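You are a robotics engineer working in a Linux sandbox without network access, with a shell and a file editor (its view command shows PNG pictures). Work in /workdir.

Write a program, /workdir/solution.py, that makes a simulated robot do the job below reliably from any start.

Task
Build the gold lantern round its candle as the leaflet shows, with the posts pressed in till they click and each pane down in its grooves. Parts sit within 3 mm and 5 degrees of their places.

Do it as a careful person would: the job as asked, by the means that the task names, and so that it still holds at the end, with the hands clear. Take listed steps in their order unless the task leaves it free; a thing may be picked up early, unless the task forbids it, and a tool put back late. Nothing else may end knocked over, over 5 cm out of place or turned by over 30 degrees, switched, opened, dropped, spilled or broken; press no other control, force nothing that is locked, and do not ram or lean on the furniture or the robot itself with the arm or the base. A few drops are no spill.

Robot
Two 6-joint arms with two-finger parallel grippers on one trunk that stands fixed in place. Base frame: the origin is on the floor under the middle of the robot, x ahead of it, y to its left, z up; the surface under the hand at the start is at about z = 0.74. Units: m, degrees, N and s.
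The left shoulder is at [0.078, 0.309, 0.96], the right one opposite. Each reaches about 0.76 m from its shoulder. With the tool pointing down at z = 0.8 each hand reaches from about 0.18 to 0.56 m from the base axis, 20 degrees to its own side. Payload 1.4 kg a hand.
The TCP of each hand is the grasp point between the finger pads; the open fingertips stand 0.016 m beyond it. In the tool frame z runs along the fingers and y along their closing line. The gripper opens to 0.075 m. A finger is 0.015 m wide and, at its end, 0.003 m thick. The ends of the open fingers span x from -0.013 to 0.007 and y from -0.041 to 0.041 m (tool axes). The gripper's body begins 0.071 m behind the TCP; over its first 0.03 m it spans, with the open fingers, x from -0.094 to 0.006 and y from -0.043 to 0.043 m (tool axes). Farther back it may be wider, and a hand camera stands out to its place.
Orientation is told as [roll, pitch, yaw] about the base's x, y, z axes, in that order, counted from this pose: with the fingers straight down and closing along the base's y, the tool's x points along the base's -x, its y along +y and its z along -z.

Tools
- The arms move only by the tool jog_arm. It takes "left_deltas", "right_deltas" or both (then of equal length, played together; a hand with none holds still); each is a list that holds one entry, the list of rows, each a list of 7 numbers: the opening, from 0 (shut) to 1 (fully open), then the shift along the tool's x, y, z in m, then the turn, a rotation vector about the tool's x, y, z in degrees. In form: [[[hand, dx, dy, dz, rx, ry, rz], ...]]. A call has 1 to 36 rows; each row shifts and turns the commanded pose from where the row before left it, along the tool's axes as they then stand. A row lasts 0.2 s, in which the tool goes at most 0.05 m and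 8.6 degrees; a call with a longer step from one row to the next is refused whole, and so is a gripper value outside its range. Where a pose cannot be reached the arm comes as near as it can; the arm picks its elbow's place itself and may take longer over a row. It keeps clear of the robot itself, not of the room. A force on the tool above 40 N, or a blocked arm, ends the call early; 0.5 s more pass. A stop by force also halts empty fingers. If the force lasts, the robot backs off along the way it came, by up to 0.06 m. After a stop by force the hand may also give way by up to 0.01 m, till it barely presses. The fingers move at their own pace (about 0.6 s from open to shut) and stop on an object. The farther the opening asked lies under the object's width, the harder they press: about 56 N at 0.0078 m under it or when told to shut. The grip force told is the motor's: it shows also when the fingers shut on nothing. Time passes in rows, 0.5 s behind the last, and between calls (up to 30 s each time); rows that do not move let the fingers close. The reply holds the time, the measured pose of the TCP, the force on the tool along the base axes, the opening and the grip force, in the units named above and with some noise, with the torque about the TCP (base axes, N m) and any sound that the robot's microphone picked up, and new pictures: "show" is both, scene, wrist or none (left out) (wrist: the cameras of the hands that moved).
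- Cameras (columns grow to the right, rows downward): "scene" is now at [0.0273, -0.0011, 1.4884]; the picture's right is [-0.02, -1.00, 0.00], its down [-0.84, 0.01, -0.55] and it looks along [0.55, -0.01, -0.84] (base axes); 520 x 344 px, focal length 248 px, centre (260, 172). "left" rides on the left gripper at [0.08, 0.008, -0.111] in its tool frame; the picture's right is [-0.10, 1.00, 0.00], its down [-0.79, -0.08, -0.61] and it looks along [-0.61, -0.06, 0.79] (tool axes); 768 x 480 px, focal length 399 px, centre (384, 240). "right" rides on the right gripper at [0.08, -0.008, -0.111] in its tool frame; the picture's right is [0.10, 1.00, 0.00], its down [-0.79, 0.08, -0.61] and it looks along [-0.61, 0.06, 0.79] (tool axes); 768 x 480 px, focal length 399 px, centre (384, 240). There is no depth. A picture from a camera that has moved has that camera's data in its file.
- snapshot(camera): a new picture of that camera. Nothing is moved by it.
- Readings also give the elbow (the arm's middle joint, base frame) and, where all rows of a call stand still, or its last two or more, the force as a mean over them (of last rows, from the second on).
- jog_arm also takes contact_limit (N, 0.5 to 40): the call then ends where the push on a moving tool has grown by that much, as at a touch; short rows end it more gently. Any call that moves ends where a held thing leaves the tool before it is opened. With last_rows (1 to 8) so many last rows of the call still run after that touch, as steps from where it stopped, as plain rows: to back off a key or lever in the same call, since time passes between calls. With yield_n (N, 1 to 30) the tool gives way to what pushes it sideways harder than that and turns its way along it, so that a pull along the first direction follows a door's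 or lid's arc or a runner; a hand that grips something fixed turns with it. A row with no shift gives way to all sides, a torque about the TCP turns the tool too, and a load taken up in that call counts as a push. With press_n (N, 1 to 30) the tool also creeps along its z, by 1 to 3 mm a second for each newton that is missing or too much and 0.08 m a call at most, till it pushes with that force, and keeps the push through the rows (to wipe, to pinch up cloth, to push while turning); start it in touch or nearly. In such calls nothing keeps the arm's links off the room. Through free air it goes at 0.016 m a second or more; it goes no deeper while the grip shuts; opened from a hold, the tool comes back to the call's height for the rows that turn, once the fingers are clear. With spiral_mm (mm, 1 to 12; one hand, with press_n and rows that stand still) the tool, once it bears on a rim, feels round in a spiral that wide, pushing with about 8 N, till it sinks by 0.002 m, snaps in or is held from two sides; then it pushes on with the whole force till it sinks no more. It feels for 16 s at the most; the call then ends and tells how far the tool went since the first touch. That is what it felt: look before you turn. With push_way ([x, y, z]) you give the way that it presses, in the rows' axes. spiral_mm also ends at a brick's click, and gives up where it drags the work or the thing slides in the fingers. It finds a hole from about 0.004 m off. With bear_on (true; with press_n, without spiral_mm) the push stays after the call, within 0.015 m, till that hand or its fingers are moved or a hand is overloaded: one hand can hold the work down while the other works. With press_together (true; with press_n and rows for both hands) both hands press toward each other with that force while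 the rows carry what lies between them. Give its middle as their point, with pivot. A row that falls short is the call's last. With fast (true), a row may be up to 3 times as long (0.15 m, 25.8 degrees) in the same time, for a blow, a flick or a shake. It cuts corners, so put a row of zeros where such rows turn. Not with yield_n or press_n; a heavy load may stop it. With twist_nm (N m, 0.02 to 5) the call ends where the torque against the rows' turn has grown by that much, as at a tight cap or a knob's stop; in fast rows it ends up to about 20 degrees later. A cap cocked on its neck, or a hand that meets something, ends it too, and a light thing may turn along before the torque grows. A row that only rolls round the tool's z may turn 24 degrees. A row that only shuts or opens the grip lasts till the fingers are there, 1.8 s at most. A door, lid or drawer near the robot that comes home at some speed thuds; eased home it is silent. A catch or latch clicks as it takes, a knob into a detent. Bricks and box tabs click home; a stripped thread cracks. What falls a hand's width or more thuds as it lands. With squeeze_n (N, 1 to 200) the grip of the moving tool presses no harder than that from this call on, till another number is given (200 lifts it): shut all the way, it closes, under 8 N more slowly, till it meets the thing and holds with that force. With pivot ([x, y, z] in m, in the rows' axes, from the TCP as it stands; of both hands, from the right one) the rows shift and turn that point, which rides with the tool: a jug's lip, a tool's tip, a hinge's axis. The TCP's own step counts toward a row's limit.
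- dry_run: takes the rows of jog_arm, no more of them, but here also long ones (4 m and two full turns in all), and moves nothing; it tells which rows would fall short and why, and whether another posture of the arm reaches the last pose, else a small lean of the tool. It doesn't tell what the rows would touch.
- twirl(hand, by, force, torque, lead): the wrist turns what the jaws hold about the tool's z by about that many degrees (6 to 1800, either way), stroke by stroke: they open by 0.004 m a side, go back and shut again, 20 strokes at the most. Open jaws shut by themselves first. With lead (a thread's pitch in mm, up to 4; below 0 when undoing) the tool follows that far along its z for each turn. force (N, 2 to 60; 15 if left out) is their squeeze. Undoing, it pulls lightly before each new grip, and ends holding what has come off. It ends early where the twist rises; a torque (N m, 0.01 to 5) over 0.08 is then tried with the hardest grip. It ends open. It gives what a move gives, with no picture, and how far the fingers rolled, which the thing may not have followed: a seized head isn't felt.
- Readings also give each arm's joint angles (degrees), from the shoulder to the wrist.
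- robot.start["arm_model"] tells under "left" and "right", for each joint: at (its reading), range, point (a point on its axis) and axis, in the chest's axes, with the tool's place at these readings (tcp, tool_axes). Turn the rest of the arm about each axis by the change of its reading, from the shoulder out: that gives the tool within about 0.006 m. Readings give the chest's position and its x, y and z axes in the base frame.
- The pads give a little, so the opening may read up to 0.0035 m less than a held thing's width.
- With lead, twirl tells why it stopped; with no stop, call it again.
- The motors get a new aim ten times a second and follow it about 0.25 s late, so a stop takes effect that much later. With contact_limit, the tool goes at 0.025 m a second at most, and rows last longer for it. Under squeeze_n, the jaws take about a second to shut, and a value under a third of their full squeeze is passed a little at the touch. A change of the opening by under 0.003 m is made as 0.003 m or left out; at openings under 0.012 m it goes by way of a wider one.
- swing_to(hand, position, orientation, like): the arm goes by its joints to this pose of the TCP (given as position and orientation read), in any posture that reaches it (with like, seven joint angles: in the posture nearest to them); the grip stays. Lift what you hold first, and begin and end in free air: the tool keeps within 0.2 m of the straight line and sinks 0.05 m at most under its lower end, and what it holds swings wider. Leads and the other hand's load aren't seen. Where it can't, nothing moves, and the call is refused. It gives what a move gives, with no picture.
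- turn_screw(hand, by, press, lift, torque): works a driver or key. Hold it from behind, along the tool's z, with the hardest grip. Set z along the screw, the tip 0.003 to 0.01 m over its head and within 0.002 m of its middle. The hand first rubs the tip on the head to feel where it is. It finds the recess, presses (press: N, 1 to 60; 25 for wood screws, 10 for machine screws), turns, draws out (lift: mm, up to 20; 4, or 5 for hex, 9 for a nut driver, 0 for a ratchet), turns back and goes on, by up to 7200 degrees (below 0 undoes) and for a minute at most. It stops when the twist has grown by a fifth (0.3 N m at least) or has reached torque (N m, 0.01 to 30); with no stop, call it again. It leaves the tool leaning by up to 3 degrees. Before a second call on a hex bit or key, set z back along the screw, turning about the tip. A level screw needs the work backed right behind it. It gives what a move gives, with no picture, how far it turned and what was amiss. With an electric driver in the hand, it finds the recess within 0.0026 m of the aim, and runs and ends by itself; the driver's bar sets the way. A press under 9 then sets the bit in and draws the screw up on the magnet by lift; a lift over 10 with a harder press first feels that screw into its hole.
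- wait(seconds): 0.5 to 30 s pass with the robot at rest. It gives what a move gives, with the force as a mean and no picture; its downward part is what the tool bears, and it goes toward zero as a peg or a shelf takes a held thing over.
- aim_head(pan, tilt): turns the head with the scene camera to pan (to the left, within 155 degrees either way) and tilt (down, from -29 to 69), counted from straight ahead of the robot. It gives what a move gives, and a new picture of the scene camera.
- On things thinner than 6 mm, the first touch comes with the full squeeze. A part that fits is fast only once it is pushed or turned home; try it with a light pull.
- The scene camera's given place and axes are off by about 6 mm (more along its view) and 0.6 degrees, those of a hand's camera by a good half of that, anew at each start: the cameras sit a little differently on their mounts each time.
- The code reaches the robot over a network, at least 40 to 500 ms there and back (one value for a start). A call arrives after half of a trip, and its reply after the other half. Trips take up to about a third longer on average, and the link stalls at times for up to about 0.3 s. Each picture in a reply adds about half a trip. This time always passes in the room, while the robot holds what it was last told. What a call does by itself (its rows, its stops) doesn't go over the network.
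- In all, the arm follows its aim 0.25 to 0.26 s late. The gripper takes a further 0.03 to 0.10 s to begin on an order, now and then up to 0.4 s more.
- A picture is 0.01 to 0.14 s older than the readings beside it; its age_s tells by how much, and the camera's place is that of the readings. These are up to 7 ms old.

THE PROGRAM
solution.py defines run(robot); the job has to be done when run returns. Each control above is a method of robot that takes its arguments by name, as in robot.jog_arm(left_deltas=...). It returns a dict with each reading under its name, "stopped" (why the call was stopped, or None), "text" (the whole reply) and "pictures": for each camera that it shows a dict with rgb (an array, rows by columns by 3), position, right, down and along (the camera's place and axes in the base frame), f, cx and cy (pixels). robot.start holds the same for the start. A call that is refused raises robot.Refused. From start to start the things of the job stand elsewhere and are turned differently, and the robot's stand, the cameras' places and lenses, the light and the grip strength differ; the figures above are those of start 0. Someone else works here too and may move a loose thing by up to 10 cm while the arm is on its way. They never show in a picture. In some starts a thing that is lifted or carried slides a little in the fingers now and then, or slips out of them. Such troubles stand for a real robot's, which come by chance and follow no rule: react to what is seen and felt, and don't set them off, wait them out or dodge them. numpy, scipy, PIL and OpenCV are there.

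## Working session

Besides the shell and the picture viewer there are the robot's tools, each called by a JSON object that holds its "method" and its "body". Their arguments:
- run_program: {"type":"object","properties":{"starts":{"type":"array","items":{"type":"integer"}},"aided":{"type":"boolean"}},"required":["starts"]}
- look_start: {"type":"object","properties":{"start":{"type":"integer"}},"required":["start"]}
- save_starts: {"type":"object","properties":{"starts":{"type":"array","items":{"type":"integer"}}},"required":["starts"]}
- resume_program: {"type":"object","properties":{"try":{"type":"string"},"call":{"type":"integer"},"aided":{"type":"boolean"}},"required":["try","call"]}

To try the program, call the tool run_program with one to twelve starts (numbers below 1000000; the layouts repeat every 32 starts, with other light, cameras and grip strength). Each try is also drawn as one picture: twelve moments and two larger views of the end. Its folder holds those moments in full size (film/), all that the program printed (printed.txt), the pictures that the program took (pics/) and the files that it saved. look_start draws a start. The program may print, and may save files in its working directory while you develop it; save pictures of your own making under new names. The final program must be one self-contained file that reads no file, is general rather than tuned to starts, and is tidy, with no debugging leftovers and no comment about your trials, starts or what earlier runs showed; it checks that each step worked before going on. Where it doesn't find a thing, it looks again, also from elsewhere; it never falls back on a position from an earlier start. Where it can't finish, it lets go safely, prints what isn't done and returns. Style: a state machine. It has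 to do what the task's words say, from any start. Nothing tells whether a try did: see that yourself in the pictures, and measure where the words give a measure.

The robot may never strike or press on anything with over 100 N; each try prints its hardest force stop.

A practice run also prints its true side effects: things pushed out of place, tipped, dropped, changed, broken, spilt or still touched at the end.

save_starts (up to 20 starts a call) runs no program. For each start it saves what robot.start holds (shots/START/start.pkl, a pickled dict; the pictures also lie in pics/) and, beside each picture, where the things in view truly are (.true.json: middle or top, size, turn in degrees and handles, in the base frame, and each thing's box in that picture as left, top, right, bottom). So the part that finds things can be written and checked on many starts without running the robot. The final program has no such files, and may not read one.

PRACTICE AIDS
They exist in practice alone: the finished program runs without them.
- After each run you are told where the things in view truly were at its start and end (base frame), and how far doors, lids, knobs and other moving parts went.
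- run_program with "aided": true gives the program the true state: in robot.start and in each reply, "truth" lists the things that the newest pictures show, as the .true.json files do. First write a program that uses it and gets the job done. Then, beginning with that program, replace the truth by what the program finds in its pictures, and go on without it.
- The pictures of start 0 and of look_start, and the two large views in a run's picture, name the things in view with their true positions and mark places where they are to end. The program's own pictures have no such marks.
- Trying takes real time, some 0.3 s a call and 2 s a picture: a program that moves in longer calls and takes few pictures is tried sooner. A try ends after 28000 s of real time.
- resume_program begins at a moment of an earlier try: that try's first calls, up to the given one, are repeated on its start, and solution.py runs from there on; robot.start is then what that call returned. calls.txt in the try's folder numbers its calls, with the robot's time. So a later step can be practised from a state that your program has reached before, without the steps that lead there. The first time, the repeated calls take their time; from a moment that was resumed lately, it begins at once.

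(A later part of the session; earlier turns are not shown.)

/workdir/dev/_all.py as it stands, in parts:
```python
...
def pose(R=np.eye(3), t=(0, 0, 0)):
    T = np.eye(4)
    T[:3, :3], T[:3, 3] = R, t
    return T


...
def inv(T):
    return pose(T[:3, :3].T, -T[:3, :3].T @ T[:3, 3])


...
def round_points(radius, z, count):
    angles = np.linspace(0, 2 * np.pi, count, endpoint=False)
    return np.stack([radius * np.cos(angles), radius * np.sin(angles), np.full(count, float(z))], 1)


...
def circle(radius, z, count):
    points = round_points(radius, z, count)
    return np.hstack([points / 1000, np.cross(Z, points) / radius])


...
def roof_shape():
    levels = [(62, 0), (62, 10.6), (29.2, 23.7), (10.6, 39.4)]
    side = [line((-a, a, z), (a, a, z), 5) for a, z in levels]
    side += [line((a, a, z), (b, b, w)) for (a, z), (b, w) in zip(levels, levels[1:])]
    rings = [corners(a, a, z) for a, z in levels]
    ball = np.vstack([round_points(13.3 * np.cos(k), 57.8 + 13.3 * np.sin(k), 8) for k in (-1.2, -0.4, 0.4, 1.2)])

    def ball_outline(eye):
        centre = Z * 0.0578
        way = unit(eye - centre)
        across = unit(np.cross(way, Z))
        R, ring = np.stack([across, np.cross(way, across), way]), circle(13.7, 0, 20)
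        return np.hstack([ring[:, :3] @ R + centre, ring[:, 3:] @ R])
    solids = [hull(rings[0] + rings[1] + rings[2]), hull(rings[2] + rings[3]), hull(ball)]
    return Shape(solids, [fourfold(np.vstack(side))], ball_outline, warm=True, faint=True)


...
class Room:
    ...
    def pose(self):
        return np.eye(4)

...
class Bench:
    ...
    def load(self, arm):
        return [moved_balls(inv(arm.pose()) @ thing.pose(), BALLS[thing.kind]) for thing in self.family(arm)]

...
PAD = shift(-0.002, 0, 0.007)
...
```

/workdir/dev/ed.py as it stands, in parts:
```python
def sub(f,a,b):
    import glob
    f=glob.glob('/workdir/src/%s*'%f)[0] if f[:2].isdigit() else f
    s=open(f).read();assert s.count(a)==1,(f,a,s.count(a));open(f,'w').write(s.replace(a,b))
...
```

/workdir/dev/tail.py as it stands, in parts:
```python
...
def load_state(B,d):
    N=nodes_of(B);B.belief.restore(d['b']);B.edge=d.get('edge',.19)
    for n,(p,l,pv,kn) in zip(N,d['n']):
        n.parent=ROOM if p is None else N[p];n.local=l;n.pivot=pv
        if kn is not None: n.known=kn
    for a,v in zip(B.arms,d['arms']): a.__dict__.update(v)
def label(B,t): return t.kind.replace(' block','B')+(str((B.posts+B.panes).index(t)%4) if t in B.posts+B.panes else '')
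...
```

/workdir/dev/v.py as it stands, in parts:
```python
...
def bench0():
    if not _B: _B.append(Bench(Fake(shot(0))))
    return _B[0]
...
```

```bash
cd /workdir && cat src/60_machine.py dev/tail.py dev/mk.sh dev/ed.py dev/lg.sh dev/v.py
```

```text
# --------------------------------------------------------------------------
# The state machine. Each state is a method that returns the next one.
# --------------------------------------------------------------------------
class Builder:
    def __init__(self, robot):
        self.robot, self.bench = robot, Bench(robot)
        self.sited, self.troubles = False, 0
        self.drawn = None

    def run(self, state):
        while state:
            try:
                state = state()
            except (Trouble, self.robot.Refused) as trouble:
                print("Trouble:", trouble)
                self.troubles += 1
                state = self.recover if self.troubles < 6 else None

    def recover(self):
        bench = self.bench
        for arm in bench.arms:
            for thing in bench.family(arm)[:1]:
                if not arm.holds(HANDLING[thing.kind].width):
                    print(f"The {thing.kind} has slipped out of the fingers.")
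                    thing.parent, thing.known, arm.weight = ROOM, False, 0.0
            arm.relax()
            if not bench.family(arm) and arm.asked_opening == 0:
                arm.grip(arm.opening + 0.02)
            back_off(bench, arm)
        return self.survey

    def survey(self):
        bench = self.bench
        for arm in bench.arms:
            bench.park(arm)
        view = bench.scene_view()
        bench.edge = bench.edge or table_edge(view)
        if bench.placed():
            seen, missing = bench.judge([view])
            for thing in bench.things:
                if thing.parent is ROOM and sum((t in seen) - (t in missing) for t in bench.family(thing)) < 1:
                    thing.known = False
        for thing in bench.things:
            if not thing.known and not (thing.kind in PERIODS and bench.search(thing, view)):
                self.troubles += 9
                raise Trouble(f"the {thing.kind} is not found")
        for arm in bench.arms:
            bench.look(arm)
        return self.decide

    def seated(self, part):
        if part.parent is not self.bench.base:
            return False
        error = self.bench.belief.x[part.slots]
        return norm(error[:3]) < 2.5 and norm(error[3:5]) < 3

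    def free(self, places, parts):
        """The places on the base that none of these parts is in."""
        taken = [part.local for part in parts if self.seated(part)]
        return [place for place in places if all(norm(place[:3, 3] - T[:3, 3]) > 0.01 for T in taken)]

    def decide(self):
        bench = self.bench
        if not self.sited:
            return self.site_base
        if not self.seated(bench.candle):
            return self.set_candle
        if self.free(SOCKETS, bench.posts):
            return self.set_post
        if self.free(GROOVES, bench.panes):
            return self.set_pane
        if not self.seated(bench.roof):
            return self.set_roof
        return self.inspect

    def fetch(self, things, onto, place):
        """Lift whichever of these things is easiest to take to a place, unless one is in a hand."""
        bench, goal = self.bench, onto.pose() @ place
        for thing in things:
            if thing.parent in bench.arms:
                return Carry(bench, thing, onto, place)
        options = [(*best_grip(bench, thing, goal, bench.arms), thing) for thing in things]
        cost, arm, hold, thing = min(options, key=lambda option: option[0])
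        if cost == np.inf:
            raise Trouble(f"no hand can take a {thing.kind} to its place")
        take(bench, arm, thing, hold)
        return Carry(bench, thing, onto, place)

    def site_base(self):
        bench = self.bench
        cost, site = best_site(bench, bench.family(bench.base))
        if bench.candle.parent is ROOM and best_site(bench, [bench.base, bench.candle])[0] < cost - 0.3:
            return self.set_candle
        if distance(site, bench.base.pose()) > 0.001:
            job = self.fetch([bench.base], ROOM, site)
            lower_base(job)
            job.let_go()
        self.sited = True
        return self.decide

    def set_candle(self):
        job = self.fetch([self.bench.candle], self.bench.base, CANDLE_PLACE)
        lower_candle(job)
        job.let_go()
        return self.decide

    def farthest(self, places, arm):
        return max(places, key=lambda place: norm((self.bench.base.pose() @ place)[:2, 3] - arm_foot(arm.side)[:2]))

    def set_post(self):
        bench = self.bench
        socket = self.farthest(self.free(SOCKETS, bench.posts), bench.left)
        job = self.fetch([post for post in bench.posts if not self.seated(post)], bench.base, socket)
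        press_post(job)
        job.let_go()
        return self.decide

    def set_pane(self):
        bench = self.bench
        groove = self.farthest(self.free(GROOVES, bench.panes), bench.right)
        panes = [pane for pane in bench.panes if not self.seated(pane)]
        if self.drawn:
            panes.remove(self.drawn[0])
            if not panes:
                return self.return_block
        elif len(panes) > 1 and all(pane.parent is bench.pane_block for pane in panes):
            goal = bench.base.pose() @ groove
            worst = max(best_grip(bench, pane, goal, bench.arms)[0] for pane in panes)
            if worst > 1.6:
                cost, handle, hold, way = best_draw(bench, panes, goal)
                if cost < worst:
                    self.drawn = handle, hold, bench.pane_block.point()
                    drag_block(bench, bench.right, handle, hold, way)
                    return self.decide
        job = self.fetch(panes, bench.base, groove)
        slide_pane(job)
        job.let_go()
        return self.decide

    def return_block(self):
        handle, hold, home = self.drawn
        drag_block(self.bench, self.bench.right, handle, hold, shift(*(home - self.bench.pane_block.point())[:2]))
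        self.drawn = None
        return self.decide

    def set_roof(self):
        job = self.fetch([self.bench.roof], self.bench.base, ROOF_PLACE)
        lower_roof(job)
        job.let_go()
        return self.decide

    def inspect(self):
        for arm in self.bench.arms:
            self.bench.park(arm)


def run(robot):
    builder = Builder(robot)
    builder.run(builder.survey)

# ======================= development harness =======================
import pickle,time,os,sys
np.set_printoptions(precision=2,suppress=True,linewidth=170)
LOGF=open('log.txt','w',buffering=1)
def log(*a): print(*a,file=LOGF)
class Tap:
    def __init__(s,r): s.r=r;s.start=r.start;s.Refused=r.Refused;s.n=0;s.truth=None;s.last=None
    def __getattr__(s,name):
        f=getattr(s.r,name)
        def call(**k):
            rep=f(**k);s.n+=1;s.last=rep
            if 'truth' in rep: s.truth=rep['truth']
            if name in('snapshot','aim_head'): s.pics.append((len(s.pics),k.get('camera','scene')))
            elif name=='dry_run':
                if 'short' in rep['text']: log('%4d'%s.n,'t DRY',rep['text'][:200])
            elif name in('jog_arm','wait'):
                side='left' if 'left_deltas' in k else 'right';rows=np.array(k.get(side+'_deltas',[[[0]*7]])[0])
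                extra=[x for x in rep['text'].split('\n') if not x.startswith(('left_','right_','chest','head','t:','right joints','left joints','The pict'))]
                log('%4d'%s.n,'t%.1f'%rep['t'],side[0],len(rows),'rows sum',np.round(rows[:,1:4].sum(0)*1000,1),'at',np.round(np.array(rep[side+'_position'])*1000,1),'F',rep[side+'_ft_force'],'op',rep[side+'_opening'],rep['stopped'] or '',extra or '',{a:b for a,b in k.items() if 'deltas' not in a} or '')
            return rep
        return call
    pics=[]
def nodes_of(B): return B.things+B.arms+[a.camera for a in B.arms]+[B.head]
def dump_state(B):
    N=nodes_of(B)
    return dict(edge=B.edge,b=B.belief.save(),n=[(None if n.parent is ROOM else N.index(n.parent),n.local,n.pivot,getattr(n,'known',None)) for n in N],
      arms=[{k:getattr(a,k) for k in('read','aim','lead','opening','asked_opening','told_mount','weight','lifted')} for a in B.arms])
def load_state(B,d):
    N=nodes_of(B);B.belief.restore(d['b']);B.edge=d.get('edge',.19)
    for n,(p,l,pv,kn) in zip(N,d['n']):
        n.parent=ROOM if p is None else N[p];n.local=l;n.pivot=pv
        if kn is not None: n.known=kn
    for a,v in zip(B.arms,d['arms']): a.__dict__.update(v)
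def label(B,t): return t.kind.replace(' block','B')+(str((B.posts+B.panes).index(t)%4) if t in B.posts+B.panes else '')
_judge=Bench.judge;_fit=Bench.fit
def fit_(B,views,things=None):
    B.last_fit=_fit(B,views,things);return B.last_fit
def judge_(B,views):
    t=time.process_time();before=dump_state(B);old={th:th.pose() for th in B.placed()}
    seen,missing=_judge(B,views);f=B.last_fit;R=B.robot
    pics=R.pics[-len(views):]
    for th in old:
        d=offset(inv(old[th])@th.pose()) if th.parent is ROOM else offset(inv(th.relative(before['b'][0][th.slots]))@th.relative(B.belief.x[th.slots]))
        if th.kind=='candle': d[5]=0
        if norm(d[:3])>2.5 or norm(d[3:])>2.5: log('     SHIFT',label(B,th),'in hand' if th.parent in B.arms else '',d)
    pickle.dump(dict(before=before,after=dump_state(B),pics=pics),open('look_%03d.pkl'%R.n,'wb'))
    log('%4d'%R.n,'LOOK',' '.join(c[0] for _,c in pics),' '.join('%s:%d/%.2f'%(label(B,th),f.count(th),f.share(th)) for th in f.met if f.count(th)),'MISSING' if missing else '',[label(B,m) for m in missing] or '','%.1fs'%(time.process_time()-t))
    return seen,missing
Bench.judge=judge_;Bench.fit=fit_
_settle=Arm.settle
def settle_(a,goal,tol,part=np.eye(4)):
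    n=a.robot.n;_settle(a,goal,tol,part)
    log('     settle',a.robot.n-n,'calls, left',offset(inv(goal@part)@a.pose()@part))
Arm.settle=settle_
_miss=miss
def miss(A,B):
    if sys._getframe(1).f_code.co_name=='align': log('     align',offset(inv(B)@A))
    return _miss(A,B)

_steer=Arm.steer
def steer_(a,goal,step=.008):
    _steer(a,goal,step);held=[t for t in BENCH[0].things if t.parent is a];part=inv(a.pose())@held[0].pose() if held else np.eye(4)
    G=goal@part;N=a.pose()@part
    log('       miss',(N[:3,3]-G[:3,3])*1000,rotvec(N[:3,:3]@G[:3,:3].T),'lead',((a.lead@a.read)[:3,3]-a.read[:3,3])*1000)
Arm.steer=steer_
BENCH=[]
_binit=Bench.__init__
def binit(B,robot): BENCH[:]=[B];_binit(B,robot)
Bench.__init__=binit


_let=Carry.let_go
def let_(j):
    a=offset(j.away());_let(j);log('   LEFT',label(j.bench,j.thing),j.arm.side,a,offset(j.away()))
Carry.let_go=let_
RESUME=None
def swap(v,f):
    if isinstance(v,(list,tuple,set)): return type(v)(swap(x,f) for x in v)
    if isinstance(v,dict): return {swap(k,f):swap(x,f) for k,x in v.items()}
    return f(v)
def plain(b): return swap({k:v for k,v in b.__dict__.items() if k not in('robot','bench')},lambda v:'#%d'%nodes_of(b.bench).index(v) if isinstance(v,Node) else v)
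def unplain(b,d): return swap(d,lambda v:nodes_of(b.bench)[int(v[1:])] if isinstance(v,str) and v[:1]=='#' else v)
def wrap_state(name):
    f=getattr(Builder,name)
    def g(b):
        log('%4d'%b.robot.n,'t STATE',name)
        pickle.dump((dump_state(b.bench),plain(b),name),open('state_%03d.pkl'%b.robot.n,'wb'))
        try: return f(b)
        except Exception as e:
            log('%4d'%b.robot.n,'t TROUBLE',repr(e));print(b.robot.n,name,end=' ');raise
    setattr(Builder,name,g)
for n_ in [n for n,f in Builder.__dict__.items() if callable(f) and n not in('__init__','run','decide') and f.__code__.co_argcount==1 and n.split('_')[0] in('survey','site','set','inspect','recover','draw','return','give','raise','right','find','regrip','mend')]: wrap_state(n_)
def run(robot):
    robot=Tap(robot);t0=time.time()
    if RESUME:
        st=robot.start;robot.start=pickle.load(open('/workdir/shots/0/start.pkl','rb'));b=Builder(robot);robot.start=st
        d,pl,name=pickle.load(open(RESUME,'rb'));load_state(b.bench,d);b.__dict__.update(unplain(b,pl));b.run(getattr(b,name))
    else:
        b=Builder(robot);b.run(b.survey)
    print('calls',robot.n,'pics',len(robot.pics),'real s',round(time.time()-t0),'cpu',round(time.process_time()))
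#!/bin/bash
# mk.sh [extra files]: build solution.py with the harness
cd /workdir; cat src/*.py dev/tail.py "$@" > solution.py; python -c "import ast;ast.parse(open('solution.py').read())"
def sub(f,a,b):
    import glob
    f=glob.glob('/workdir/src/%s*'%f)[0] if f[:2].isdigit() else f
    s=open(f).read();assert s.count(a)==1,(f,a,s.count(a));open(f,'w').write(s.replace(a,b))
def between(f,a,b,new):
    import glob
    f=glob.glob('/workdir/src/%s*'%f)[0] if f[:2].isdigit() else f
    s=open(f).read();assert s.count(a)==1,(f,a,s.count(a));i=s.index(a);j=s.index(b,i+1) if b else len(s);open(f,'w').write(s[:i]+new+s[j:])
#!/bin/bash
# lg.sh run_start from to [grep -v pattern]
r=${1%_*}; s=${1#*_}; s=${s#start}; [ "$r" = "$1" ] && s='*'
f=$(ls -d /workdir/runs/$(printf %03d $((10#$r)))_start$s/log.txt)
awk -v a=$2 -v b=$3 '{if ($0 ~ /^ *[0-9]+ (t|LOOK)/) n=$1; if (n>=a && n<=b) print}' $f | grep -Ev "${4:-xxxx}" | sed 's/  */ /g; s/rows sum//; s/\[ /[/g; s/ \]/]/g' | cut -c1-${5:-200}
from load import *
import _all
src=open(W+'dev/tail.py').read()
exec(src[src.index('def nodes_of'):src.index('_judge=')])
def rundir(r):
    a,_,b=str(r).partition('_');return sorted(glob.glob(W+'runs/%03d_start'%int(a)+(b or '*')))[0]
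def picture(d,n,cam):
    f=sorted((f for f in glob.glob(d+'/pics/*.png') if not os.path.basename(f).startswith('000')),key=lambda f:int(os.path.basename(f).split('_')[0]))[n]
    assert cam in f,(f,cam)
    j=json.load(open(f[:-4]+'.json'));rgb=cv2.imread(f)[...,::-1].copy()
    return dict(j,rgb=rgb)
_B=[]
def bench0():
    if not _B: _B.append(Bench(Fake(shot(0))))
    return _B[0]
def open_look(r,n,when='before'):
    d=rundir(r);L=pickle.load(open(f'{d}/look_{n:03d}.pkl','rb'));B=bench0();load_state(B,L[when])
    P=[picture(d,k,c) for k,c in L['pics']]
    V=[View(p,B.head,2.0) if c=='scene' else View(p,getattr(B,c).camera) for p,(k,c) in zip(P,L['pics'])]
    return B,V,P,L
def overlay(B,v,p,z=1,box=None,col=(0,255,0),im=None):
    if im is None:
        im=p['rgb'][...,::-1].copy()
        if box: im=im[box[1]:box[3],box[0]:box[2]]
        im=cv2.resize(im,None,fx=z,fy=z,interpolation=cv2.INTER_CUBIC)
    pts,_,num=visible_edges(v,B.placed(),B.screens())
    for u in v.pixels(carry(inv(v.camera.pose()),pts)):
        u=(u+.5-(box[:2] if box else 0))*z-.5
        cv2.circle(im,(int(u[0]*16),int(u[1]*16)),12 if z<2 else 18,col,-1,cv2.LINE_AA,4)
    return im
def around(B,v,point,half):
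    u=v.pixels(carry(inv(v.camera.pose()),point));u=np.clip(u,half,v.size-half).astype(int)
    return (u[0]-half[0],u[1]-half[1],u[0]+half[0],u[1]+half[1])
if __name__=='__main__':
    # v.py run n[,n..] [thing[:dz] zoom]
    r=sys.argv[1];ims=[]
    for n in map(int,sys.argv[2].split(',')):
        B,V,P,L=open_look(r,n,'after')
        for v,p in zip(V,P):
            box,z=None,1
            if len(sys.argv)>3:
                name,_,dz=sys.argv[3].partition(':');z=float(sys.argv[4]);th=[t for t in B.things if label(B,t)==name][0]
                box=around(B,v,carry(th.pose(),[0,0,float(dz or 0)/1000]),np.array([int(320/z),int(240/z)]))
            im=overlay(B,v,p,z,box)
            ims.append(im if v.camera is B.head else im[::-1,::-1])
    grid(ims,min(2,len(ims)),flip=False)
```

```bash
cd /workdir/dev && python - <<'E'
from ed import *
sub('24','levels = [(62, 0), (62, 10.6), (29.2, 23.7), (10.6, 39.4)]','levels = [(63.1, 0), (63.6, 10.6), (30, 24), (10.9, 40)]')
sub('24','round_points(13.3 * np.cos(k), 57.8 + 13.3 * np.sin(k), 8)','round_points(13.6 * np.cos(k), 58.7 + 13.6 * np.sin(k), 8)')
sub('24','centre = Z * 0.0578','centre = Z * 0.0587')
sub('24','circle(13.7, 0, 20)','circle(14.1, 0, 20)')
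E
cat load.py; ./lg.sh 022_5 395 470 'miss|settle'
```

```text
import glob,pickle,sys,os,time
W='/workdir/'
def source(upto=99): return ''.join(open(f).read() for f in sorted(glob.glob(W+'src/*.py')) if int(os.path.basename(f)[:2])<=upto)
open(W+'dev/_all.py','w').write(source())
from _all import *
np.set_printoptions(precision=2,suppress=True,linewidth=170)
def grid(ims,cols,out='a',flip=True):
    ims=[i[::-1,::-1] if flip else i for i in ims]
    H=max(a.shape[0] for a in ims);Wd=max(a.shape[1] for a in ims)
    ims=[cv2.copyMakeBorder(np.ascontiguousarray(a),0,H-a.shape[0],0,Wd-a.shape[1],0) for a in ims]
    while len(ims)%cols: ims.append(ims[0]*0)
    cv2.imwrite(W+'view/%s.png'%out,np.vstack([np.hstack(ims[i:i+cols]) for i in range(0,len(ims),cols)]))
def rpy2R(o): return Rotation.from_euler('xyz',o,degrees=True).as_matrix()@np.diag([-1.,1,-1])
import json
NAMES={'lantern base':'base','lantern roof':'roof','lantern candle':'candle','lantern post':'post','trellis pane':'pane','post block':'post block','slotted block':'pane block'}
def truth_things(items):
    out=[]
    for t in items:
        if t['name'] in NAMES:
            k=NAMES[t['name']];z=t['foot_top_z'][0]+(.013 if k=='post' else 0)
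            T=standing(*t['centre'][:2],t['yaw'],z)
            if not any(k==a and norm(T[:3,3]-b[:3,3])<.005 for a,b in out): out.append((k,T))
    return out
_LAY={}
def layout(start):
    s=start%32
    if s not in _LAY:
        items=sum([json.load(open(f))['things'] for f in glob.glob(W+f'shots/{s}/pics/*.true.json')],[])
        _LAY[s]=truth_things(items)
    return _LAY[s]

def shot(s): return pickle.load(open(W+f'shots/{s}/start.pkl','rb'))
class Fake:
    def __init__(s,d): s.start=d
    def snapshot(s,camera): return s.start
def true_bench(s):
    B=Bench(Fake(shot(s)));L=layout(s);tr=dict(L)
    for k,blk,z in(('post','post block',0),('pane','pane block',0)):
        P=[T for kk,T in L if kk==k]
        if blk not in tr: tr[blk]=standing(*np.mean([T[:2,3] for T in P],0),yaw_of(P[0]),.74)
    for th in B.things[:5]: th.put(ROOM,tr[th.kind],np.zeros(6))
    B.edge=table_edge(View(shot(s)['pictures']['scene'],Node(Belief(),np.zeros(6),camera_pose(shot(s)['pictures']['scene']))))
    return B
 395 t702.2 r 1  [0.5 -0.6 3.6] at [329.8 -87.7 978.5] F [-0.7, 0.0, -0.3] op 0.0032 
 396 t703.2 r 1  [2.4 -0.4 2.9] at [328.7 -87.8 971.6] F [2.0, 1.6, -0.1] op 0.0032 
 398 LOOK r l base:110/0.79 roof:134/0.61 postB:232/0.99 paneB:128/0.97 candle:62/0.98 post0:32/0.91 post1:103/1.00 post2:162/0.85 post3:88/0.97 pane0:201/0.69 pane1:180/0.95 pane2:100/0.87 pane3:331/
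 399 t706.3 r 3  [6.1 -1.2 2.9] at [329.1 -92.6 966.9] F [0.2, 0.2, -0.3] op 0.0032 
 400 t707.6 r 2  [5.9 -1.1 13.1] at [328.5 -92.7 952.8] F [0.2, 0.3, 0.0] op 0.0032 
 401 t709.0 r 3  [7.9 -1.8 18.2] at [328.2 -92.4 935.] F [1.0, -0.9, -0.2] op 0.0032 
 402 t710.5 r 3  [8.4 -2. 19.2] at [328.9 -92.5 913.] F [-1.2, -0.1, 0.5] op 0.0032 
 403 t712.0 r 3  [7.8 -1.5 18.3] at [329. -92.1 892.7] F [0.3, 0.0, 0.5] op 0.0032 
 404 t713.6 r 3  [7.1 -1.2 16.3] at [328.5 -92.2 875.9] F [-0.8, -1.4, 0.8] op 0.0032 
 405 t714.9 r 2  [3.6 -0.7 8.7] at [328.2 -91.5 867.2] F [-0.5, 0.5, -0.3] op 0.0032 
 406 t716.0 r 1  [2.3 -0.6 5.] at [328.8 -91.6 863.8] F [-1.0, -0.7, 2.2] op 0.0032 
 408 LOOK r l base:66/0.88 roof:66/0.68 postB:116/0.97 paneB:131/0.97 candle:65/0.95 post0:51/0.94 post1:168/0.87 post2:118/0.88 post3:73/0.86 pane0:199/0.69 pane1:163/0.90 pane2:159/0.82 pane3:200/0.
 409 t718.6 r 1  [1.1 0.2 -3.2] at [328.6 -91.8 864.] F [0.1, -1.2, -0.7] op 0.0032 
 410 t720.1 r 2  [0. 0. 0.] at [329.2 -91.8 864.] F [0.4, 0.3, 0.1] op 0.0262 
 411 t721.8 r 4  [2.1 3.5 -40.6] at [323.9 -109.6 896.9] F [0.0, 0.6, -0.7] op 0.0262 
 413 LOOK r l base:63/0.87 roof:92/0.71 postB:134/0.99 paneB:132/0.98 candle:62/0.97 post0:88/0.89 post1:166/0.90 post2:164/0.89 post3:93/0.88 pane0:198/0.70 pane1:160/0.89 pane2:181/0.81 pane3:257/0.
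 LEFT pane3 right [0.49 0.78 0.3 0.47 -0.09 -0.3] [0.21 0.27 0.02 -0.18 0.01 -0.03]
 413 t STATE set_pane
 413 t STATE return_block
 415 t746.2 l 28  [-129. 499.8 54.2] at [269. 404.3 1026.] F [0.3, -0.3, -0.5] op 0.0749 
 417 t756.3 r 34  [-76.2 58.7 -15.] at [361.7 -345. 892.2] F [0.4, -0.3, -0.2] op 0.0262 
 418 LOOK r paneB:59/0.88 pane0:103/0.93 0.1s
 419 t758.6 r 3  [-1.9 3.8 11.9] at [365.1 -349.3 881.1] F [-0.1, 0.6, -0.1] op 0.0262 
 420 t760.2 r 3  [0. 2.1 19.2] at [366.6 -351. 862.7] F [0.6, 0.3, 0.6] op 0.0262 
 421 LOOK r paneB:56/0.96 pane0:105/0.93 0.1s
 422 t761.9 r 1  [0.3 0.2 6.2] at [366.2 -351.4 855.5] F [0.0, -0.1, 0.5] op 0.0262 
 423 t763.5 r 2  [0. 0. 0.] at [366.4 -351.2 855.6] F [-0.1, -0.1, 1.0] op 0.0032 
 424 t764.8 r 2  [4. 13.8 -1.5] at [370.7 -349.5 856.1] F [-1.3, -1.5, 1.1] op 0.0032 
 425 t766.3 r 3  [4.7 18.3 -2.3] at [382.4 -346.4 856.1] F [-4.4, -0.4, 1.9] op 0.0032 
 426 t768.0 r 4  [4.8 19.3 -2.7] at [398.7 -341.5 856.1] F [-3.4, -1.0, 0.3] op 0.0032 
 427 t769.5 r 3  [4.1 17.9 -2.4] at [414.2 -338. 856.4] F [-3.8, -0.5, 0.7] op 0.0032 
 428 t770.9 r 3  [4.1 17. -2.1] at [429.1 -333.9 856.5] F [-0.6, -1.6, 0.9] op 0.0032 
 429 t772.4 r 3  [3.8 16.3 -1.9] at [449.6 -330. 856.] F [-3.0, -0.8, -1.4] op 0.0032 
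 430 t773.7 r 2  [3.6 12.9 -1.4] at [462.6 -326.8 856.1] F [-3.5, 0.0, -0.5] op 0.0032 
 431 t775.0 r 2  [3.9 13.1 -1.4] at [479. -323.7 857.5] F [-2.5, -0.2, -0.2] op 0.0032 
 432 t776.3 r 2  [4.2 11.8 -0.6] at [488.9 -320.4 858.] F [-4.9, 0.3, -1.4] op 0.0032 
 433 t777.5 r 2  [4.5 13.6 -0.7] at [503.1 -317.1 858.3] F [-4.5, 0.2, -0.4] op 0.0032 
 434 t778.8 r 2  [4.6 13.3 -0.6] at [516.9 -312.8 858.4] F [-5.4, -0.7, -0.6] op 0.0032 
 435 t780.0 r 2  [4.3 13.2 -0.6] at [530.3 -308.6 859.] F [-1.9, -0.6, -0.5] op 0.0032 
 436 t781.3 r 2  [-4.1 -17.9 3.3] at [529.3 -308.9 858.9] F [-1.2, 0.7, -0.6] op 0.0032 
 437 t782.8 r 2  [0. 0. 0.] at [530.6 -309.1 859.2] F [3.4, -0.2, 0.3] op 0.0262 
 438 t784.5 r 4  [-0.2 -3.1 -40.] at [529.4 -306.5 889.6] F [3.2, -0.3, 0.1] op 0.0262 ['right hand out of reach, approached as far as the arm can: row 4 (row 4: joint 4 at its end (1 is at the should
 438 t TROUBLE Trouble('the right arm was halted: out of reach')
 438 t STATE recover
 439 t785.6 l 1  [0.2 0.5 3.2] at [269.6 404.8 1025.2] F [0.1, -0.9, 0.9] op 0.0749 
 439 t STATE survey
 441 t790.5 r 18  [51.8 -239.1 -143.6] at [266.6 -388.4 1021.9] F [0.6, -0.2, 0.6] op 0.0262 
 SHIFT paneB [2.88 -2.05 -0. 0. -0. 0.32]
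 443 LOOK s base:57/0.89 roof:56/0.98 postB:66/0.92 paneB:59/0.75 candle:13/1.00 post0:21/0.76 post1:19/0.58 post2:12/0.25 post3:21/0.71 pane0:45/0.69 pane1:1/1.00 pane2:35/0.60 pane3:41/0.80 0.1s
 444 LOOK l roof:61/0.89 postB:140/1.00 0.1s
 SHIFT paneB [3.89 0.53 -0.02 0.01 -0.01 -1.2]
 445 LOOK r paneB:107/0.97 post0:122/0.83 pane0:175/0.84 pane2:20/0.85 MISSING ['base'] 0.2s
 445 t STATE set_pane
 445 t STATE return_block
 447 t798.8 r 17  [-70.1 230.5 145.1] at [527.1 -306.4 900.7] F [-1.8, 0.0, -0.3] op 0.0262 
 448 LOOK r paneB:59/0.95 pane0:101/0.62 0.0s
 449 t800.9 r 3  [-0.9 0.1 13.8] at [526.6 -307.9 883.2] F [0.6, -1.1, 0.5] op 0.0262 
 450 t802.4 r 3  [-1.6 1.8 20.] at [527.2 -310.5 865.3] F [-1.7, 0.8, -0.5] op 0.0262 
 451 LOOK r paneB:58/0.95 pane0:106/0.62 0.0s
 452 t804.2 r 2  [-2.6 -0.8 7.7] at [525.8 -314. 859.3] F [0.0, 0.1, 0.4] op 0.0262 
 453 t805.3 r 1  [-0.5 0. 1.4] at [525.7 -314.4 858.4] F [0.2, 0.3, 0.2] op 0.0262 
 454 t806.8 r 2  [0. 0. 0.] at [525.2 -315. 855.8] F [-0.1, 0.3, 0.2] op 0.0032 
 455 t807.8 r 1  [6.7 0.8 0.8] at [526.3 -312. 855.8] F [-1.8, 0.7, -0.3] op 0.0032 
 456 t809.0 r 1  [1.9 0.1 -0.2] at [526.3 -311.7 855.9] F [0.1, -1.5, 1.7] op 0.0032 
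 457 t810.1 r 1  [1.7 0.1 -0.2] at [526.2 -311.1 855.9] F [-1.5, -0.6, 1.0] op 0.0032 
 458 t811.2 r 1  [-2.2 -0.2 -3.8] at [526.3 -310.5 856.7] F [-1.9, -0.9, -0.5] op 0.0032 
 459 t812.6 r 2  [0. 0. 0.] at [526.2 -309.7 857.5] F [-0.3, 0.2, -0.8] op 0.0262 
 460 t814.4 r 4  [1.4 -3.6 -41.6] at [525. -302.3 895.8] F [3.9, 1.1, 0.9] op 0.0262 
 461 LOOK r paneB:62/0.98 pane0:106/0.80 0.1s
 461 t STATE set_pane
 461 t TROUBLE Trouble('no hand can take a pane to its place')
 461 t STATE recover
 462 t816.2 r 1  [2.8 -2. 1.2] at [523.4 -299.5 895.7] F [-4.2, -0.4, -1.3] op 0.0262 
 463 t817.5 r 2  [1.5 -1.6 -10.3] at [521.8 -297.1 902.8] F [0.7, 0.2, -0.1] op 0.0262 
 463 t STATE survey
 465 t822.2 r 17  [40.7 -240.8 -127.] at [264.3 -388.7 1022.6] F [-0.2, -0.2, 0.1] op 0.0262 
 467 LOOK s base:56/0.91 roof:56/0.98 postB:66/0.91 paneB:58/0.78 candle:13/1.00 post0:21/0.76 post1:19/0.63 post2:13/0.31 post3:20/0.75 pane0:45/0.78 pane1:1/1.00 pane2:36/0.67 pane3:41/0.73 0.1s
 468 LOOK l roof:61/0.95 postB:144/1.00 0.1s
 469 LOOK r base:33/0.64 paneB:110/0.99 post0:116/0.94 pane0:171/0.58 pane2:26/0.88 0.2s
 469 t STATE set_pane
 469 t TROUBLE Trouble('no hand can take a pane to its place')
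 469 t STATE recover
 470 t826.8 r 1  [1.3 2.3 -0.3] at [264.1 -387.4 1022.9] F [1.0, -0.4, -0.4] op 0.0262 
 470 t STATE survey
```

```bash
cd /workdir/dev && ./lg.sh 022_2 355 395 'xxx' 220
```

```text
 355 t467.2 r 2  [1.7 -0.6 4.9] at [317.5 9.8 988.6] F [-0.4, -1.0, 3.5] op 0.0032 
 miss [4.78 1.77 6.68] [0.61 -1.73 -0.13] lead [-7.2 -1.46 -6.86]
 357 LOOK r l base:107/0.80 roof:62/0.65 postB:179/0.92 paneB:58/0.95 candle:42/1.00 post0:117/0.85 post1:113/0.96 post2:170/0.91 post3:112/0.90 pane0:315/0.60 pane1:197/0.81 pane2:102/0.71 pane3:70/0.73 0.4s
 358 t469.1 r 2  [-11.7 2.8 -7.4] at [319.3 10.4 989.8] F [-0.9, -1.7, -1.6] op 0.0032 
 359 t470.3 r 3  [-4.2 -1. -11.7] at [317.8 8.6 1002.3] F [-1.8, -2.8, -2.0] op 0.0032 
 miss [2. -0.3 0.45] [0.05 -0.19 -0.14] lead [-0.83 0.19 -0.23]
 361 LOOK r l base:106/0.79 roof:59/0.63 postB:184/0.93 paneB:86/0.94 candle:38/1.00 post0:118/0.83 post1:121/0.96 post2:183/0.81 post3:111/0.90 pane0:320/0.65 pane1:221/0.78 pane2:101/0.69 pane3:71/0.72 0.4s
 362 t472.0 r 1  [1. -0.8 3.7] at [319.7 8.5 1000.3] F [-0.6, -0.6, -0.7] op 0.0032 
 miss [2.21 0.7 2.07] [0.17 -0.04 -0.03] lead [-1.89 0.01 -1.28]
 363 t472.8 r 1  [2.4 -0.2 2.8] at [318.1 7.5 994.1] F [0.5, 1.1, 1.2] op 0.0032 
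 miss [0.11 -0.93 -1.56] [-0.07 0.27 0.02] lead [-2.21 0.39 -0.49]
 364 t473.7 r 1  [0.2 0.5 -0.9] at [317.7 7.6 994.] F [0.0, 0.4, -1.6] op 0.0032 
 miss [-0.18 -1.04 -1.65] [-0.15 0.27 0.07] lead [-2.37 0.77 0.34]
 365 t474.5 r 1  [-0.1 0.5 -0.9] at [317.3 7.8 994.4] F [0.8, 0.6, -0.2] op 0.0032 
 miss [-0.48 -0.87 -1.26] [-0.14 0.27 0.06] lead [-2.39 1.07 0.98]
 366 t475.3 r 1  [-0.1 0.4 -0.6] at [317.4 8.1 995.7] F [-0.3, -1.4, -1.6] op 0.0032 
 miss [0.65 -0.46 0.01] [-0.05 -0.23 0.1] lead [-2.49 1.26 0.99]
 settle 4 calls, left [-0.62 0.49 -0.02 0.05 0.22 0.11]
 367 t476.2 r 1  [1.4 0.2 2.7] at [317.6 9.1 993.4] F [-0.1, 0.8, 0.3] op 0.0032 
 miss [1.38 0.77 0.66] [0.14 -0.43 0.08] lead [-2.74 1.02 0.67]
 368 t477.0 r 1  [1.7 -0.3 2.3] at [317.4 9. 992.7] F [0.5, 0.6, -0.7] op 0.0032 
 miss [1.68 0.73 2.46] [0.22 -0.54 -0.39] lead [-3.08 0.85 -0.55]
 369 t477.9 r 1  [3.2 -0.3 2.1] at [317.8 9.9 989.7] F [0.5, 0.8, 0.8] op 0.0032 
 miss [4.01 1.99 1.42] [0.42 -0.63 -0.12] lead [-4.5 0.26 -1.25]
 370 t478.7 r 1  [3.5 -0.7 2.5] at [317. 9.9 989.] F [1.3, -0.8, 0.2] op 0.0032 
 miss [4.49 2.26 3.71] [0.6 -0.94 -0.24] lead [-5.85 -0.32 -3.05]
 371 t479.8 r 2  [1.6 -0.6 4.6] at [317.9 10.4 989.2] F [-0.6, -0.3, 1.7] op 0.0032 
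 miss [4.35 2.14 6.92] [0.33 -1.32 -0.14] lead [-6.77 -1.08 -6.42]
 373 LOOK r l base:106/0.81 roof:61/0.72 postB:180/0.94 paneB:58/0.93 candle:44/0.98 post0:119/0.82 post1:111/0.95 post2:180/0.82 post3:110/0.90 pane0:313/0.62 pane1:201/0.82 pane2:96/0.71 pane3:72/0.74 0.4s
 374 t481.6 r 2  [-11. 2.9 -6.9] at [319.4 9.3 990.1] F [0.3, 0.4, -0.8] op 0.0032 
 375 t482.6 r 2  [-3.2 -1.2 -11.8] at [317.8 8.4 1001.4] F [1.9, 1.4, 0.6] op 0.0032 
 miss [2.63 -0.96 -0.44] [-0.02 -0.28 -0.] lead [-1.04 0.46 0.23]
 377 LOOK r l base:104/0.80 roof:59/0.66 postB:182/0.92 paneB:80/0.94 candle:39/0.97 post0:119/0.82 post1:118/0.97 post2:180/0.83 post3:110/0.92 pane0:335/0.64 pane1:219/0.79 pane2:96/0.75 pane3:75/0.73 0.4s
 378 t484.3 r 1  [1.5 -0.5 3.] at [317.3 8.8 998.6] F [-1.5, -2.2, -2.2] op 0.0032 
 miss [0.75 -0.05 0.39] [-0.16 0.02 -0.15] lead [-1.46 0.32 0.05]
 379 t485.1 r 1  [1.4 -0.1 2.3] at [317.5 9.4 998.] F [0.0, 0.7, 0.5] op 0.0032 
 miss [0.82 0.68 2.26] [-0.06 0.03 -0.12] lead [-1.91 -0.08 -1.07]
 380 t486.0 r 1  [0.9 -0.4 0.8] at [316.4 8.5 994.6] F [1.3, 2.1, 1.4] op 0.0032 
 miss [0.05 -0.12 -1.14] [0.05 -0.07 -0.09] lead [-1.89 0.03 -0.5]
 settle 2 calls, left [0.02 0.12 -1.14 -0.05 0.07 -0.1]
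 381 t486.9 r 1  [1.1 0.1 2.2] at [316.3 8.2 994.3] F [-0.2, 0.3, 1.4] op 0.0032 
 miss [0.19 -0.26 1.55] [0.16 -0.16 -0.06] lead [-1.83 0.32 -1.29]
 382 t487.7 r 1  [1.6 0.2 2.9] at [315.7 8.5 994.] F [-0.2, 0.5, 0.9] op 0.0032 
 miss [-0.15 0.19 3.73] [0.26 -0.16 -0.03] lead [-1.61 0.47 -3.17]
 383 t488.6 r 1  [2.9 -0. 3.] at [315.2 8.1 994.1] F [-0.1, -0.1, 3.1] op 0.0032 
 miss [1.39 0.53 5.8] [0.63 -0.36 0.03] lead [-1.96 0.81 -6.1]
 384 t489.4 r 1  [3.4 0.1 5.] at [314.1 8.1 994.2] F [0.1, -1.9, 3.7] op 0.0032 
 miss [1.71 0.84 8.88] [0.81 -0.76 0.12] lead [-2.1 1.14 -10.53]
 385 t490.6 r 2  [1.5 0.1 7.5] at [315.9 8. 993.4] F [-1.1, -2.1, 6.8] op 0.0032 
 miss [2.59 0.51 11.08] [0.73 -1.22 0.4] lead [-2.28 1.57 -16.06]
 387 LOOK r l base:105/0.82 roof:62/0.63 postB:179/0.93 paneB:66/0.92 candle:45/1.00 post0:118/0.86 post1:116/0.95 post2:171/0.95 post3:111/0.93 pane0:331/0.63 pane1:208/0.82 pane2:88/0.75 pane3:76/0.70 0.4s
 388 t492.5 r 2  [-11.1 -0.7 -19.9] at [316.8 6.5 995.] F [-0.7, -1.1, -1.5] op 0.0032 
 388 t TROUBLE Trouble('the pane does not find its grooves')
 388 t STATE recover
 389 t493.3 l 1  [2.1 -1. -0.3] at [245.3 104.7 936.2] F [0.3, 0.0, 0.1] op 0.075 
 390 t494.1 r 1  [-1.2 -1.9 -0.4] at [317.3 6.1 995.1] F [0.3, -0.5, -1.5] op 0.0032 
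 391 t495.4 r 3  [-8.9 0.3 -18.1] at [319.5 4.9 1015.6] F [-1.1, -0.3, -1.2] op 0.0032 
 miss [2.64 -0.58 0.3] [0.23 -0.24 -0.04] lead [-1.09 0.51 -0.16]
 391 t STATE survey
 393 t500.2 l 20  [44.9 307.6 -127.5] at [274.9 403.1 1024.2] F [0.0, -1.0, -1.9] op 0.075 
 395 t510.0 r 30  [-312.4 -224.2 252.4] at [489.1 -407.1 885.9] F [1.6, 0.5, -0.1] op 0.0032 
```

```bash
cd /workdir/dev && ./lg.sh 022_2 300 350 'miss|settle' 200 | grep -E "LOOK|STATE|SHIFT|LEFT"; python v.py 022_2 377,387 pane0:5 3
```

```text
 304 LOOK r l base:61/0.89 roof:100/0.72 postB:237/0.95 paneB:56/0.86 candle:114/0.98 post0:108/0.90 post1:141/0.72 post2:85/0.95 post3:173/0.87 pane0:170/0.58 pane1:181/0.81 pane2:37/0.86 0.3s
 309 LOOK r l base:57/0.91 roof:117/0.67 postB:232/0.88 paneB:56/0.89 candle:110/0.98 post0:141/0.89 post1:144/0.74 post2:138/0.94 post3:181/0.86 pane0:168/0.58 pane1:227/0.80 pane2:36/0.89 0.3s
 LEFT pane1 right [-0.28 0.83 0.2 0.51 -0.28 0.09] [-0.07 0.18 0.02 0.17 -0.36 -0.3]
 309 t STATE set_pane
 314 LOOK r paneB:34/0.56 pane0:83/0.72 pane2:163/0.68 pane3:54/0.80 0.2s
 318 LOOK r pane0:113/0.86 pane2:176/0.52 pane3:9/0.89 MISSING ['paneB', 'pane2'] 0.3s
 SHIFT pane2 [-0.91 -0.56 2.31 0.14 0.38 1.79]
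 319 LOOK r pane0:113/0.90 pane2:181/0.61 pane3:9/1.00 MISSING ['paneB'] 0.3s
 323 LOOK r paneB:31/0.61 pane0:74/0.81 pane2:140/0.75 pane3:24/0.79 0.1s
 326 LOOK r base:8/0.62 roof:65/0.65 postB:126/0.98 paneB:7/0.71 post1:81/0.96 post2:51/0.96 pane0:74/0.69 pane1:136/0.83 0.1s
 SHIFT pane0 in hand [0.13 2.57 2.75 -0.41 1.92 1.68]
 329 LOOK l base:102/0.80 postB:46/1.00 paneB:80/0.95 candle:40/1.00 post0:116/0.86 post1:50/0.86 post2:126/0.95 post3:113/0.88 pane0:232/0.67 pane1:98/0.73 pane2:102/0.59 pane3:75/0.73 0.4s
 332 LOOK r l base:108/0.78 roof:60/0.65 postB:178/0.94 paneB:80/0.91 candle:40/0.97 post0:115/0.85 post1:121/0.95 post2:180/0.80 post3:110/0.87 pane0:305/0.63 pane1:220/0.78 pane2:102/0.59 pane3:73/0
 341 LOOK r l base:110/0.78 roof:62/0.56 postB:179/0.92 paneB:64/0.94 candle:40/1.00 post0:117/0.86 post1:114/0.96 post2:173/0.93 post3:112/0.90 pane0:323/0.63 pane1:199/0.82 pane2:106/0.65 pane3:71/0
 345 LOOK r l base:108/0.80 roof:60/0.63 postB:176/0.93 paneB:79/0.95 candle:38/1.00 post0:118/0.87 post1:119/0.95 post2:173/0.92 post3:112/0.91 pane0:319/0.61 pane1:216/0.81 pane2:107/0.66 pane3:74/0
```

View /workdir/view/a.png

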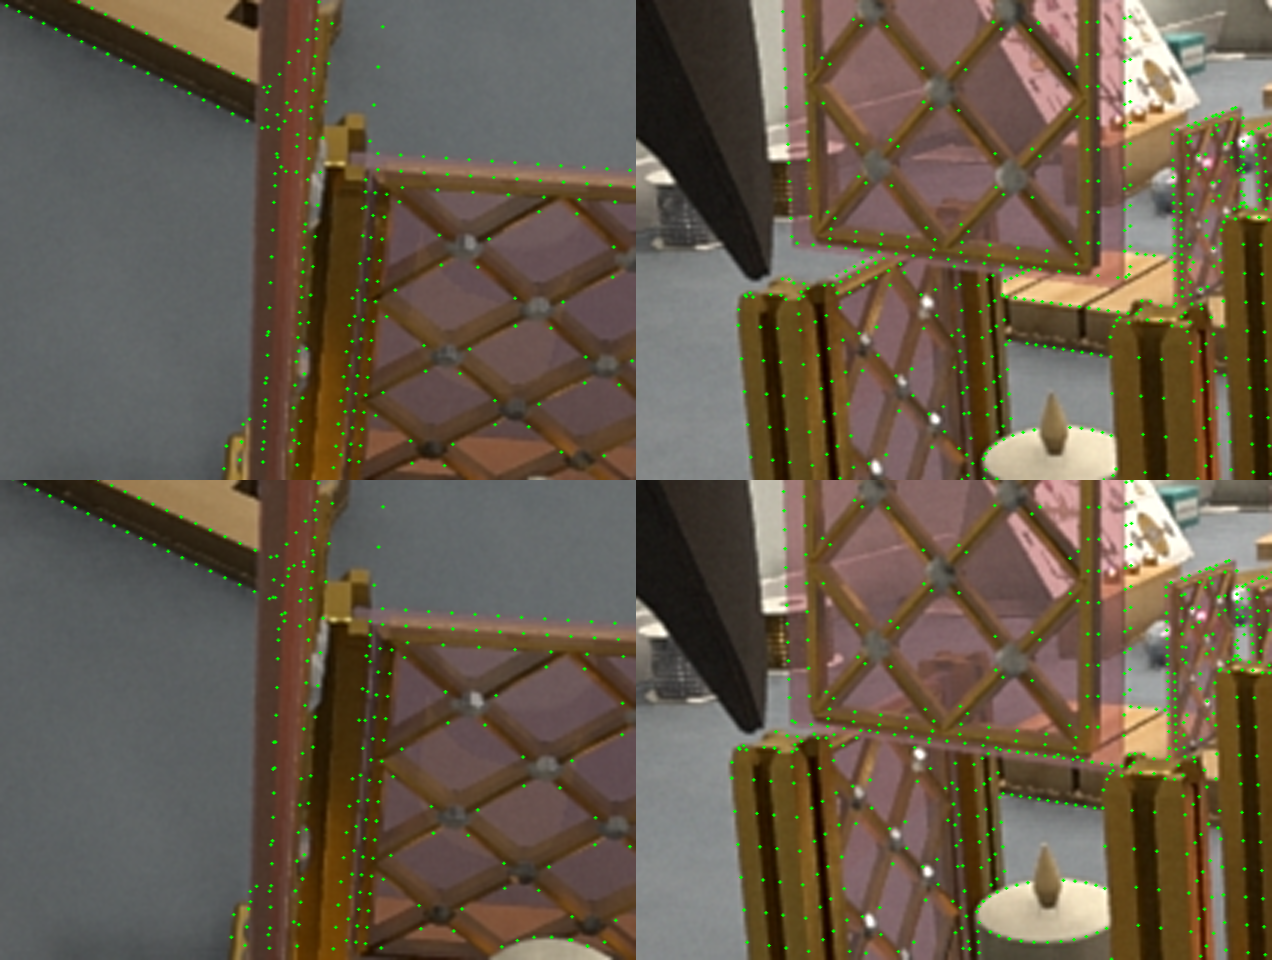

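```bash
cd /workdir/dev && cat > h1.py <<'E'
from v import *
import collections
B=bench0();out=collections.defaultdict(list)
for d in sorted(glob.glob(W+'runs/022_start*')):
    last={}
    for f in sorted(glob.glob(d+'/look_*.pkl')):
        L=pickle.load(open(f,'rb'));load_state(B,L['after'])
        for t in B.things:
            if t.parent in B.arms and t.kind in('pane','post') and len(L['pics'])==2:
                T=inv(t.parent.pose())@t.pose()   # thing in tool
                # plane of symmetry: thing axis most parallel to tool y
                k=np.abs(T[1,:3]).argmax();n=T[:3,k]*np.sign(T[1,k]);p=PAD[:3,3]
                y=(n@(T[:3,3]-p))*1000
                last.setdefault((t,t.parent.side),[]).append((y,np.degrees(n[2]),-np.degrees(n[0])))
    for (t,side),v in last.items():
        v=np.array(v);out[t.kind,side].append(v[min(1,len(v)-1)]);
        if t.kind=='pane': print(d[-8:],label(B,t),side,v[0],v[-1],len(v))
for k,v in out.items(): print(k,len(v),np.median(v,0),np.std(v,0),1.48*np.median(np.abs(v-np.median(v,0)),0))
E
python h1.py
```

```text
2_start1 pane0 right [ 0.19  0.26 -0.3 ] [ 0.2   0.3  -0.37] 3
2_start1 pane1 right [ 0.69 -0.72 -0.97] [ 0.68 -0.68 -0.75] 3
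2_start1 pane2 right [ 0.18  0.29 -0.46] [ 0.22  0.34 -0.45] 3
2_start1 pane3 right [-0.03  0.08  0.05] [-0.    0.23 -0.11] 3
_start10 pane1 right [ 0.17  0.01 -0.45] [ 0.14 -0.02 -0.46] 3
_start10 pane0 right [-0.07 -0.15 -0.31] [ 0.05  0.13 -0.34] 3
_start10 pane2 right [-0.12 -0.05 -0.15] [-0.01  0.02  0.11] 3
_start10 pane3 right [ 0.04 -0.01 -0.38] [ 0.03 -0.04 -0.43] 3
_start11 pane0 left [ 0.04 -0.21  0.12] [-0.13 -0.38  0.09] 3
_start11 pane1 left [ 0.06 -0.17  0.04] [ 0.09 -0.27  0.24] 3
_start11 pane2 right [-0.    0.05 -0.21] [ 0.13  0.15 -0.29] 3
_start11 pane3 right [ 0.07  0.01 -0.28] [ 0.02  0.06 -0.28] 3
_start12 pane0 right [-0.02  0.14 -0.31] [ 0.03  0.18 -0.38] 3
_start12 pane1 right [-1.08  2.31  0.85] [ 0.14  0.24 -0.48] 11
_start12 pane2 right [ 0.29  0.16 -0.81] [ 0.37  0.16 -0.7 ] 3
_start12 pane3 right [ 0.26  0.14 -0.67] [ 0.14  0.31 -0.79] 3
_start13 pane0 right [-0.05  0.25  0.24] [-0.05  0.16  0.11] 3
_start13 pane1 right [0.01 0.15 0.05] [ 0.17 -0.02  0.18] 3
_start13 pane2 right [ 0.12  0.22 -0.13] [0.15 0.2  0.08] 3
_start13 pane3 right [-0.08  0.04  0.32] [ 0.09 -0.41  0.46] 3
_start14 pane3 right [-0.35 -0.03 -0.09] [-0.26 -0.01 -0.2 ] 3
_start14 pane2 right [-0.16 -0.07 -0.25] [-0.1  -0.02 -0.32] 3
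_start14 pane0 right [-0.08  0.07 -0.42] [-0.13  0.15 -0.44] 3
_start14 pane1 right [ 0.05 -0.14 -0.64] [-0.02 -0.08 -0.71] 3
_start16 pane1 right [ 0.1  0.  -0.5] [ 0.05  0.14 -0.58] 3
_start16 pane2 right [-0.12 -0.06 -0.11] [-0.31  0.1   0.15] 3
_start16 pane0 right [-0.12 -0.07 -0.05] [-0.03  0.08  0.25] 3
_start16 pane3 right [ 0.28  0.12 -0.56] [ 0.1   0.22 -0.6 ] 3
2_start2 pane1 right [ 0.07  0.44 -0.09] [ 0.11  0.4  -0.24] 3
2_start2 pane0 right [-3.8  -1.14 -1.71] [-0.06  0.15 -0.  ] 27
2_start2 pane2 right [ 0.04  0.07 -0.33] [-0.03  0.26 -0.22] 3
2_start2 pane3 right [ 0.02  0.03 -0.08] [-0.02  0.11 -0.21] 5
_start30 pane0 right [-0.14  0.17 -0.02] [-0.05  0.21 -0.03] 3
_start30 pane1 right [-0.23  0.01 -1.07] [ 0.14  0.49 -0.66] 3
_start30 pane2 right [ 0.2   0.25 -0.48] [ 0.26  0.35 -0.49] 3
_start30 pane3 right [ 0.15  0.2  -0.3 ] [ 0.08  0.27 -0.35] 3
2_start4 pane0 right [-0.08  0.02 -0.08] [-0.07  0.05 -0.11] 3
2_start4 pane1 right [ 0.01  0.07 -0.31] [ 0.05  0.23 -0.35] 3
2_start4 pane2 right [ 0.29  0.23 -0.77] [ 0.32  0.22 -0.57] 3
2_start4 pane3 right [-0.02 -0.02 -0.26] [-0.1   0.13 -0.41] 3
2_start5 pane1 right [ 0.31  0.14 -0.22] [ 0.19  0.18 -0.24] 3
2_start5 pane2 right [ 0.23  0.16 -0.14] [ 0.19  0.09 -0.07] 3
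2_start5 pane3 right [ 0.24  0.12 -0.04] [0.18 0.03 0.03] 3
2_start9 pane1 right [-0.19 -0.05 -0.06] [-0.19 -0.19  0.04] 3
2_start9 pane0 right [ 0.17  0.16 -0.23] [ 0.03  0.39 -0.38] 3
2_start9 pane2 right [ 0.2   0.18 -0.68] [ 0.29  0.23 -0.71] 3
2_start9 pane3 right [ 0.18  0.11 -0.38] [-0.01  0.15 -0.52] 3
('post', 'left') 46 [-0.12  0.03  0.21] [0.15 0.36 0.66] [0.11 0.34 0.72]
('pane', 'right') 45 [ 0.04  0.12 -0.32] [0.62 0.37 0.4 ] [0.18 0.14 0.3 ]
('pane', 'left') 2 [ 0.08 -0.24  0.14] [0.08 0.01 0.06] [0.12 0.02 0.09]
('post', 'right') 2 [0.1  0.87 0.2 ] [0.03 0.02 0.17] [0.04 0.03 0.26]
```

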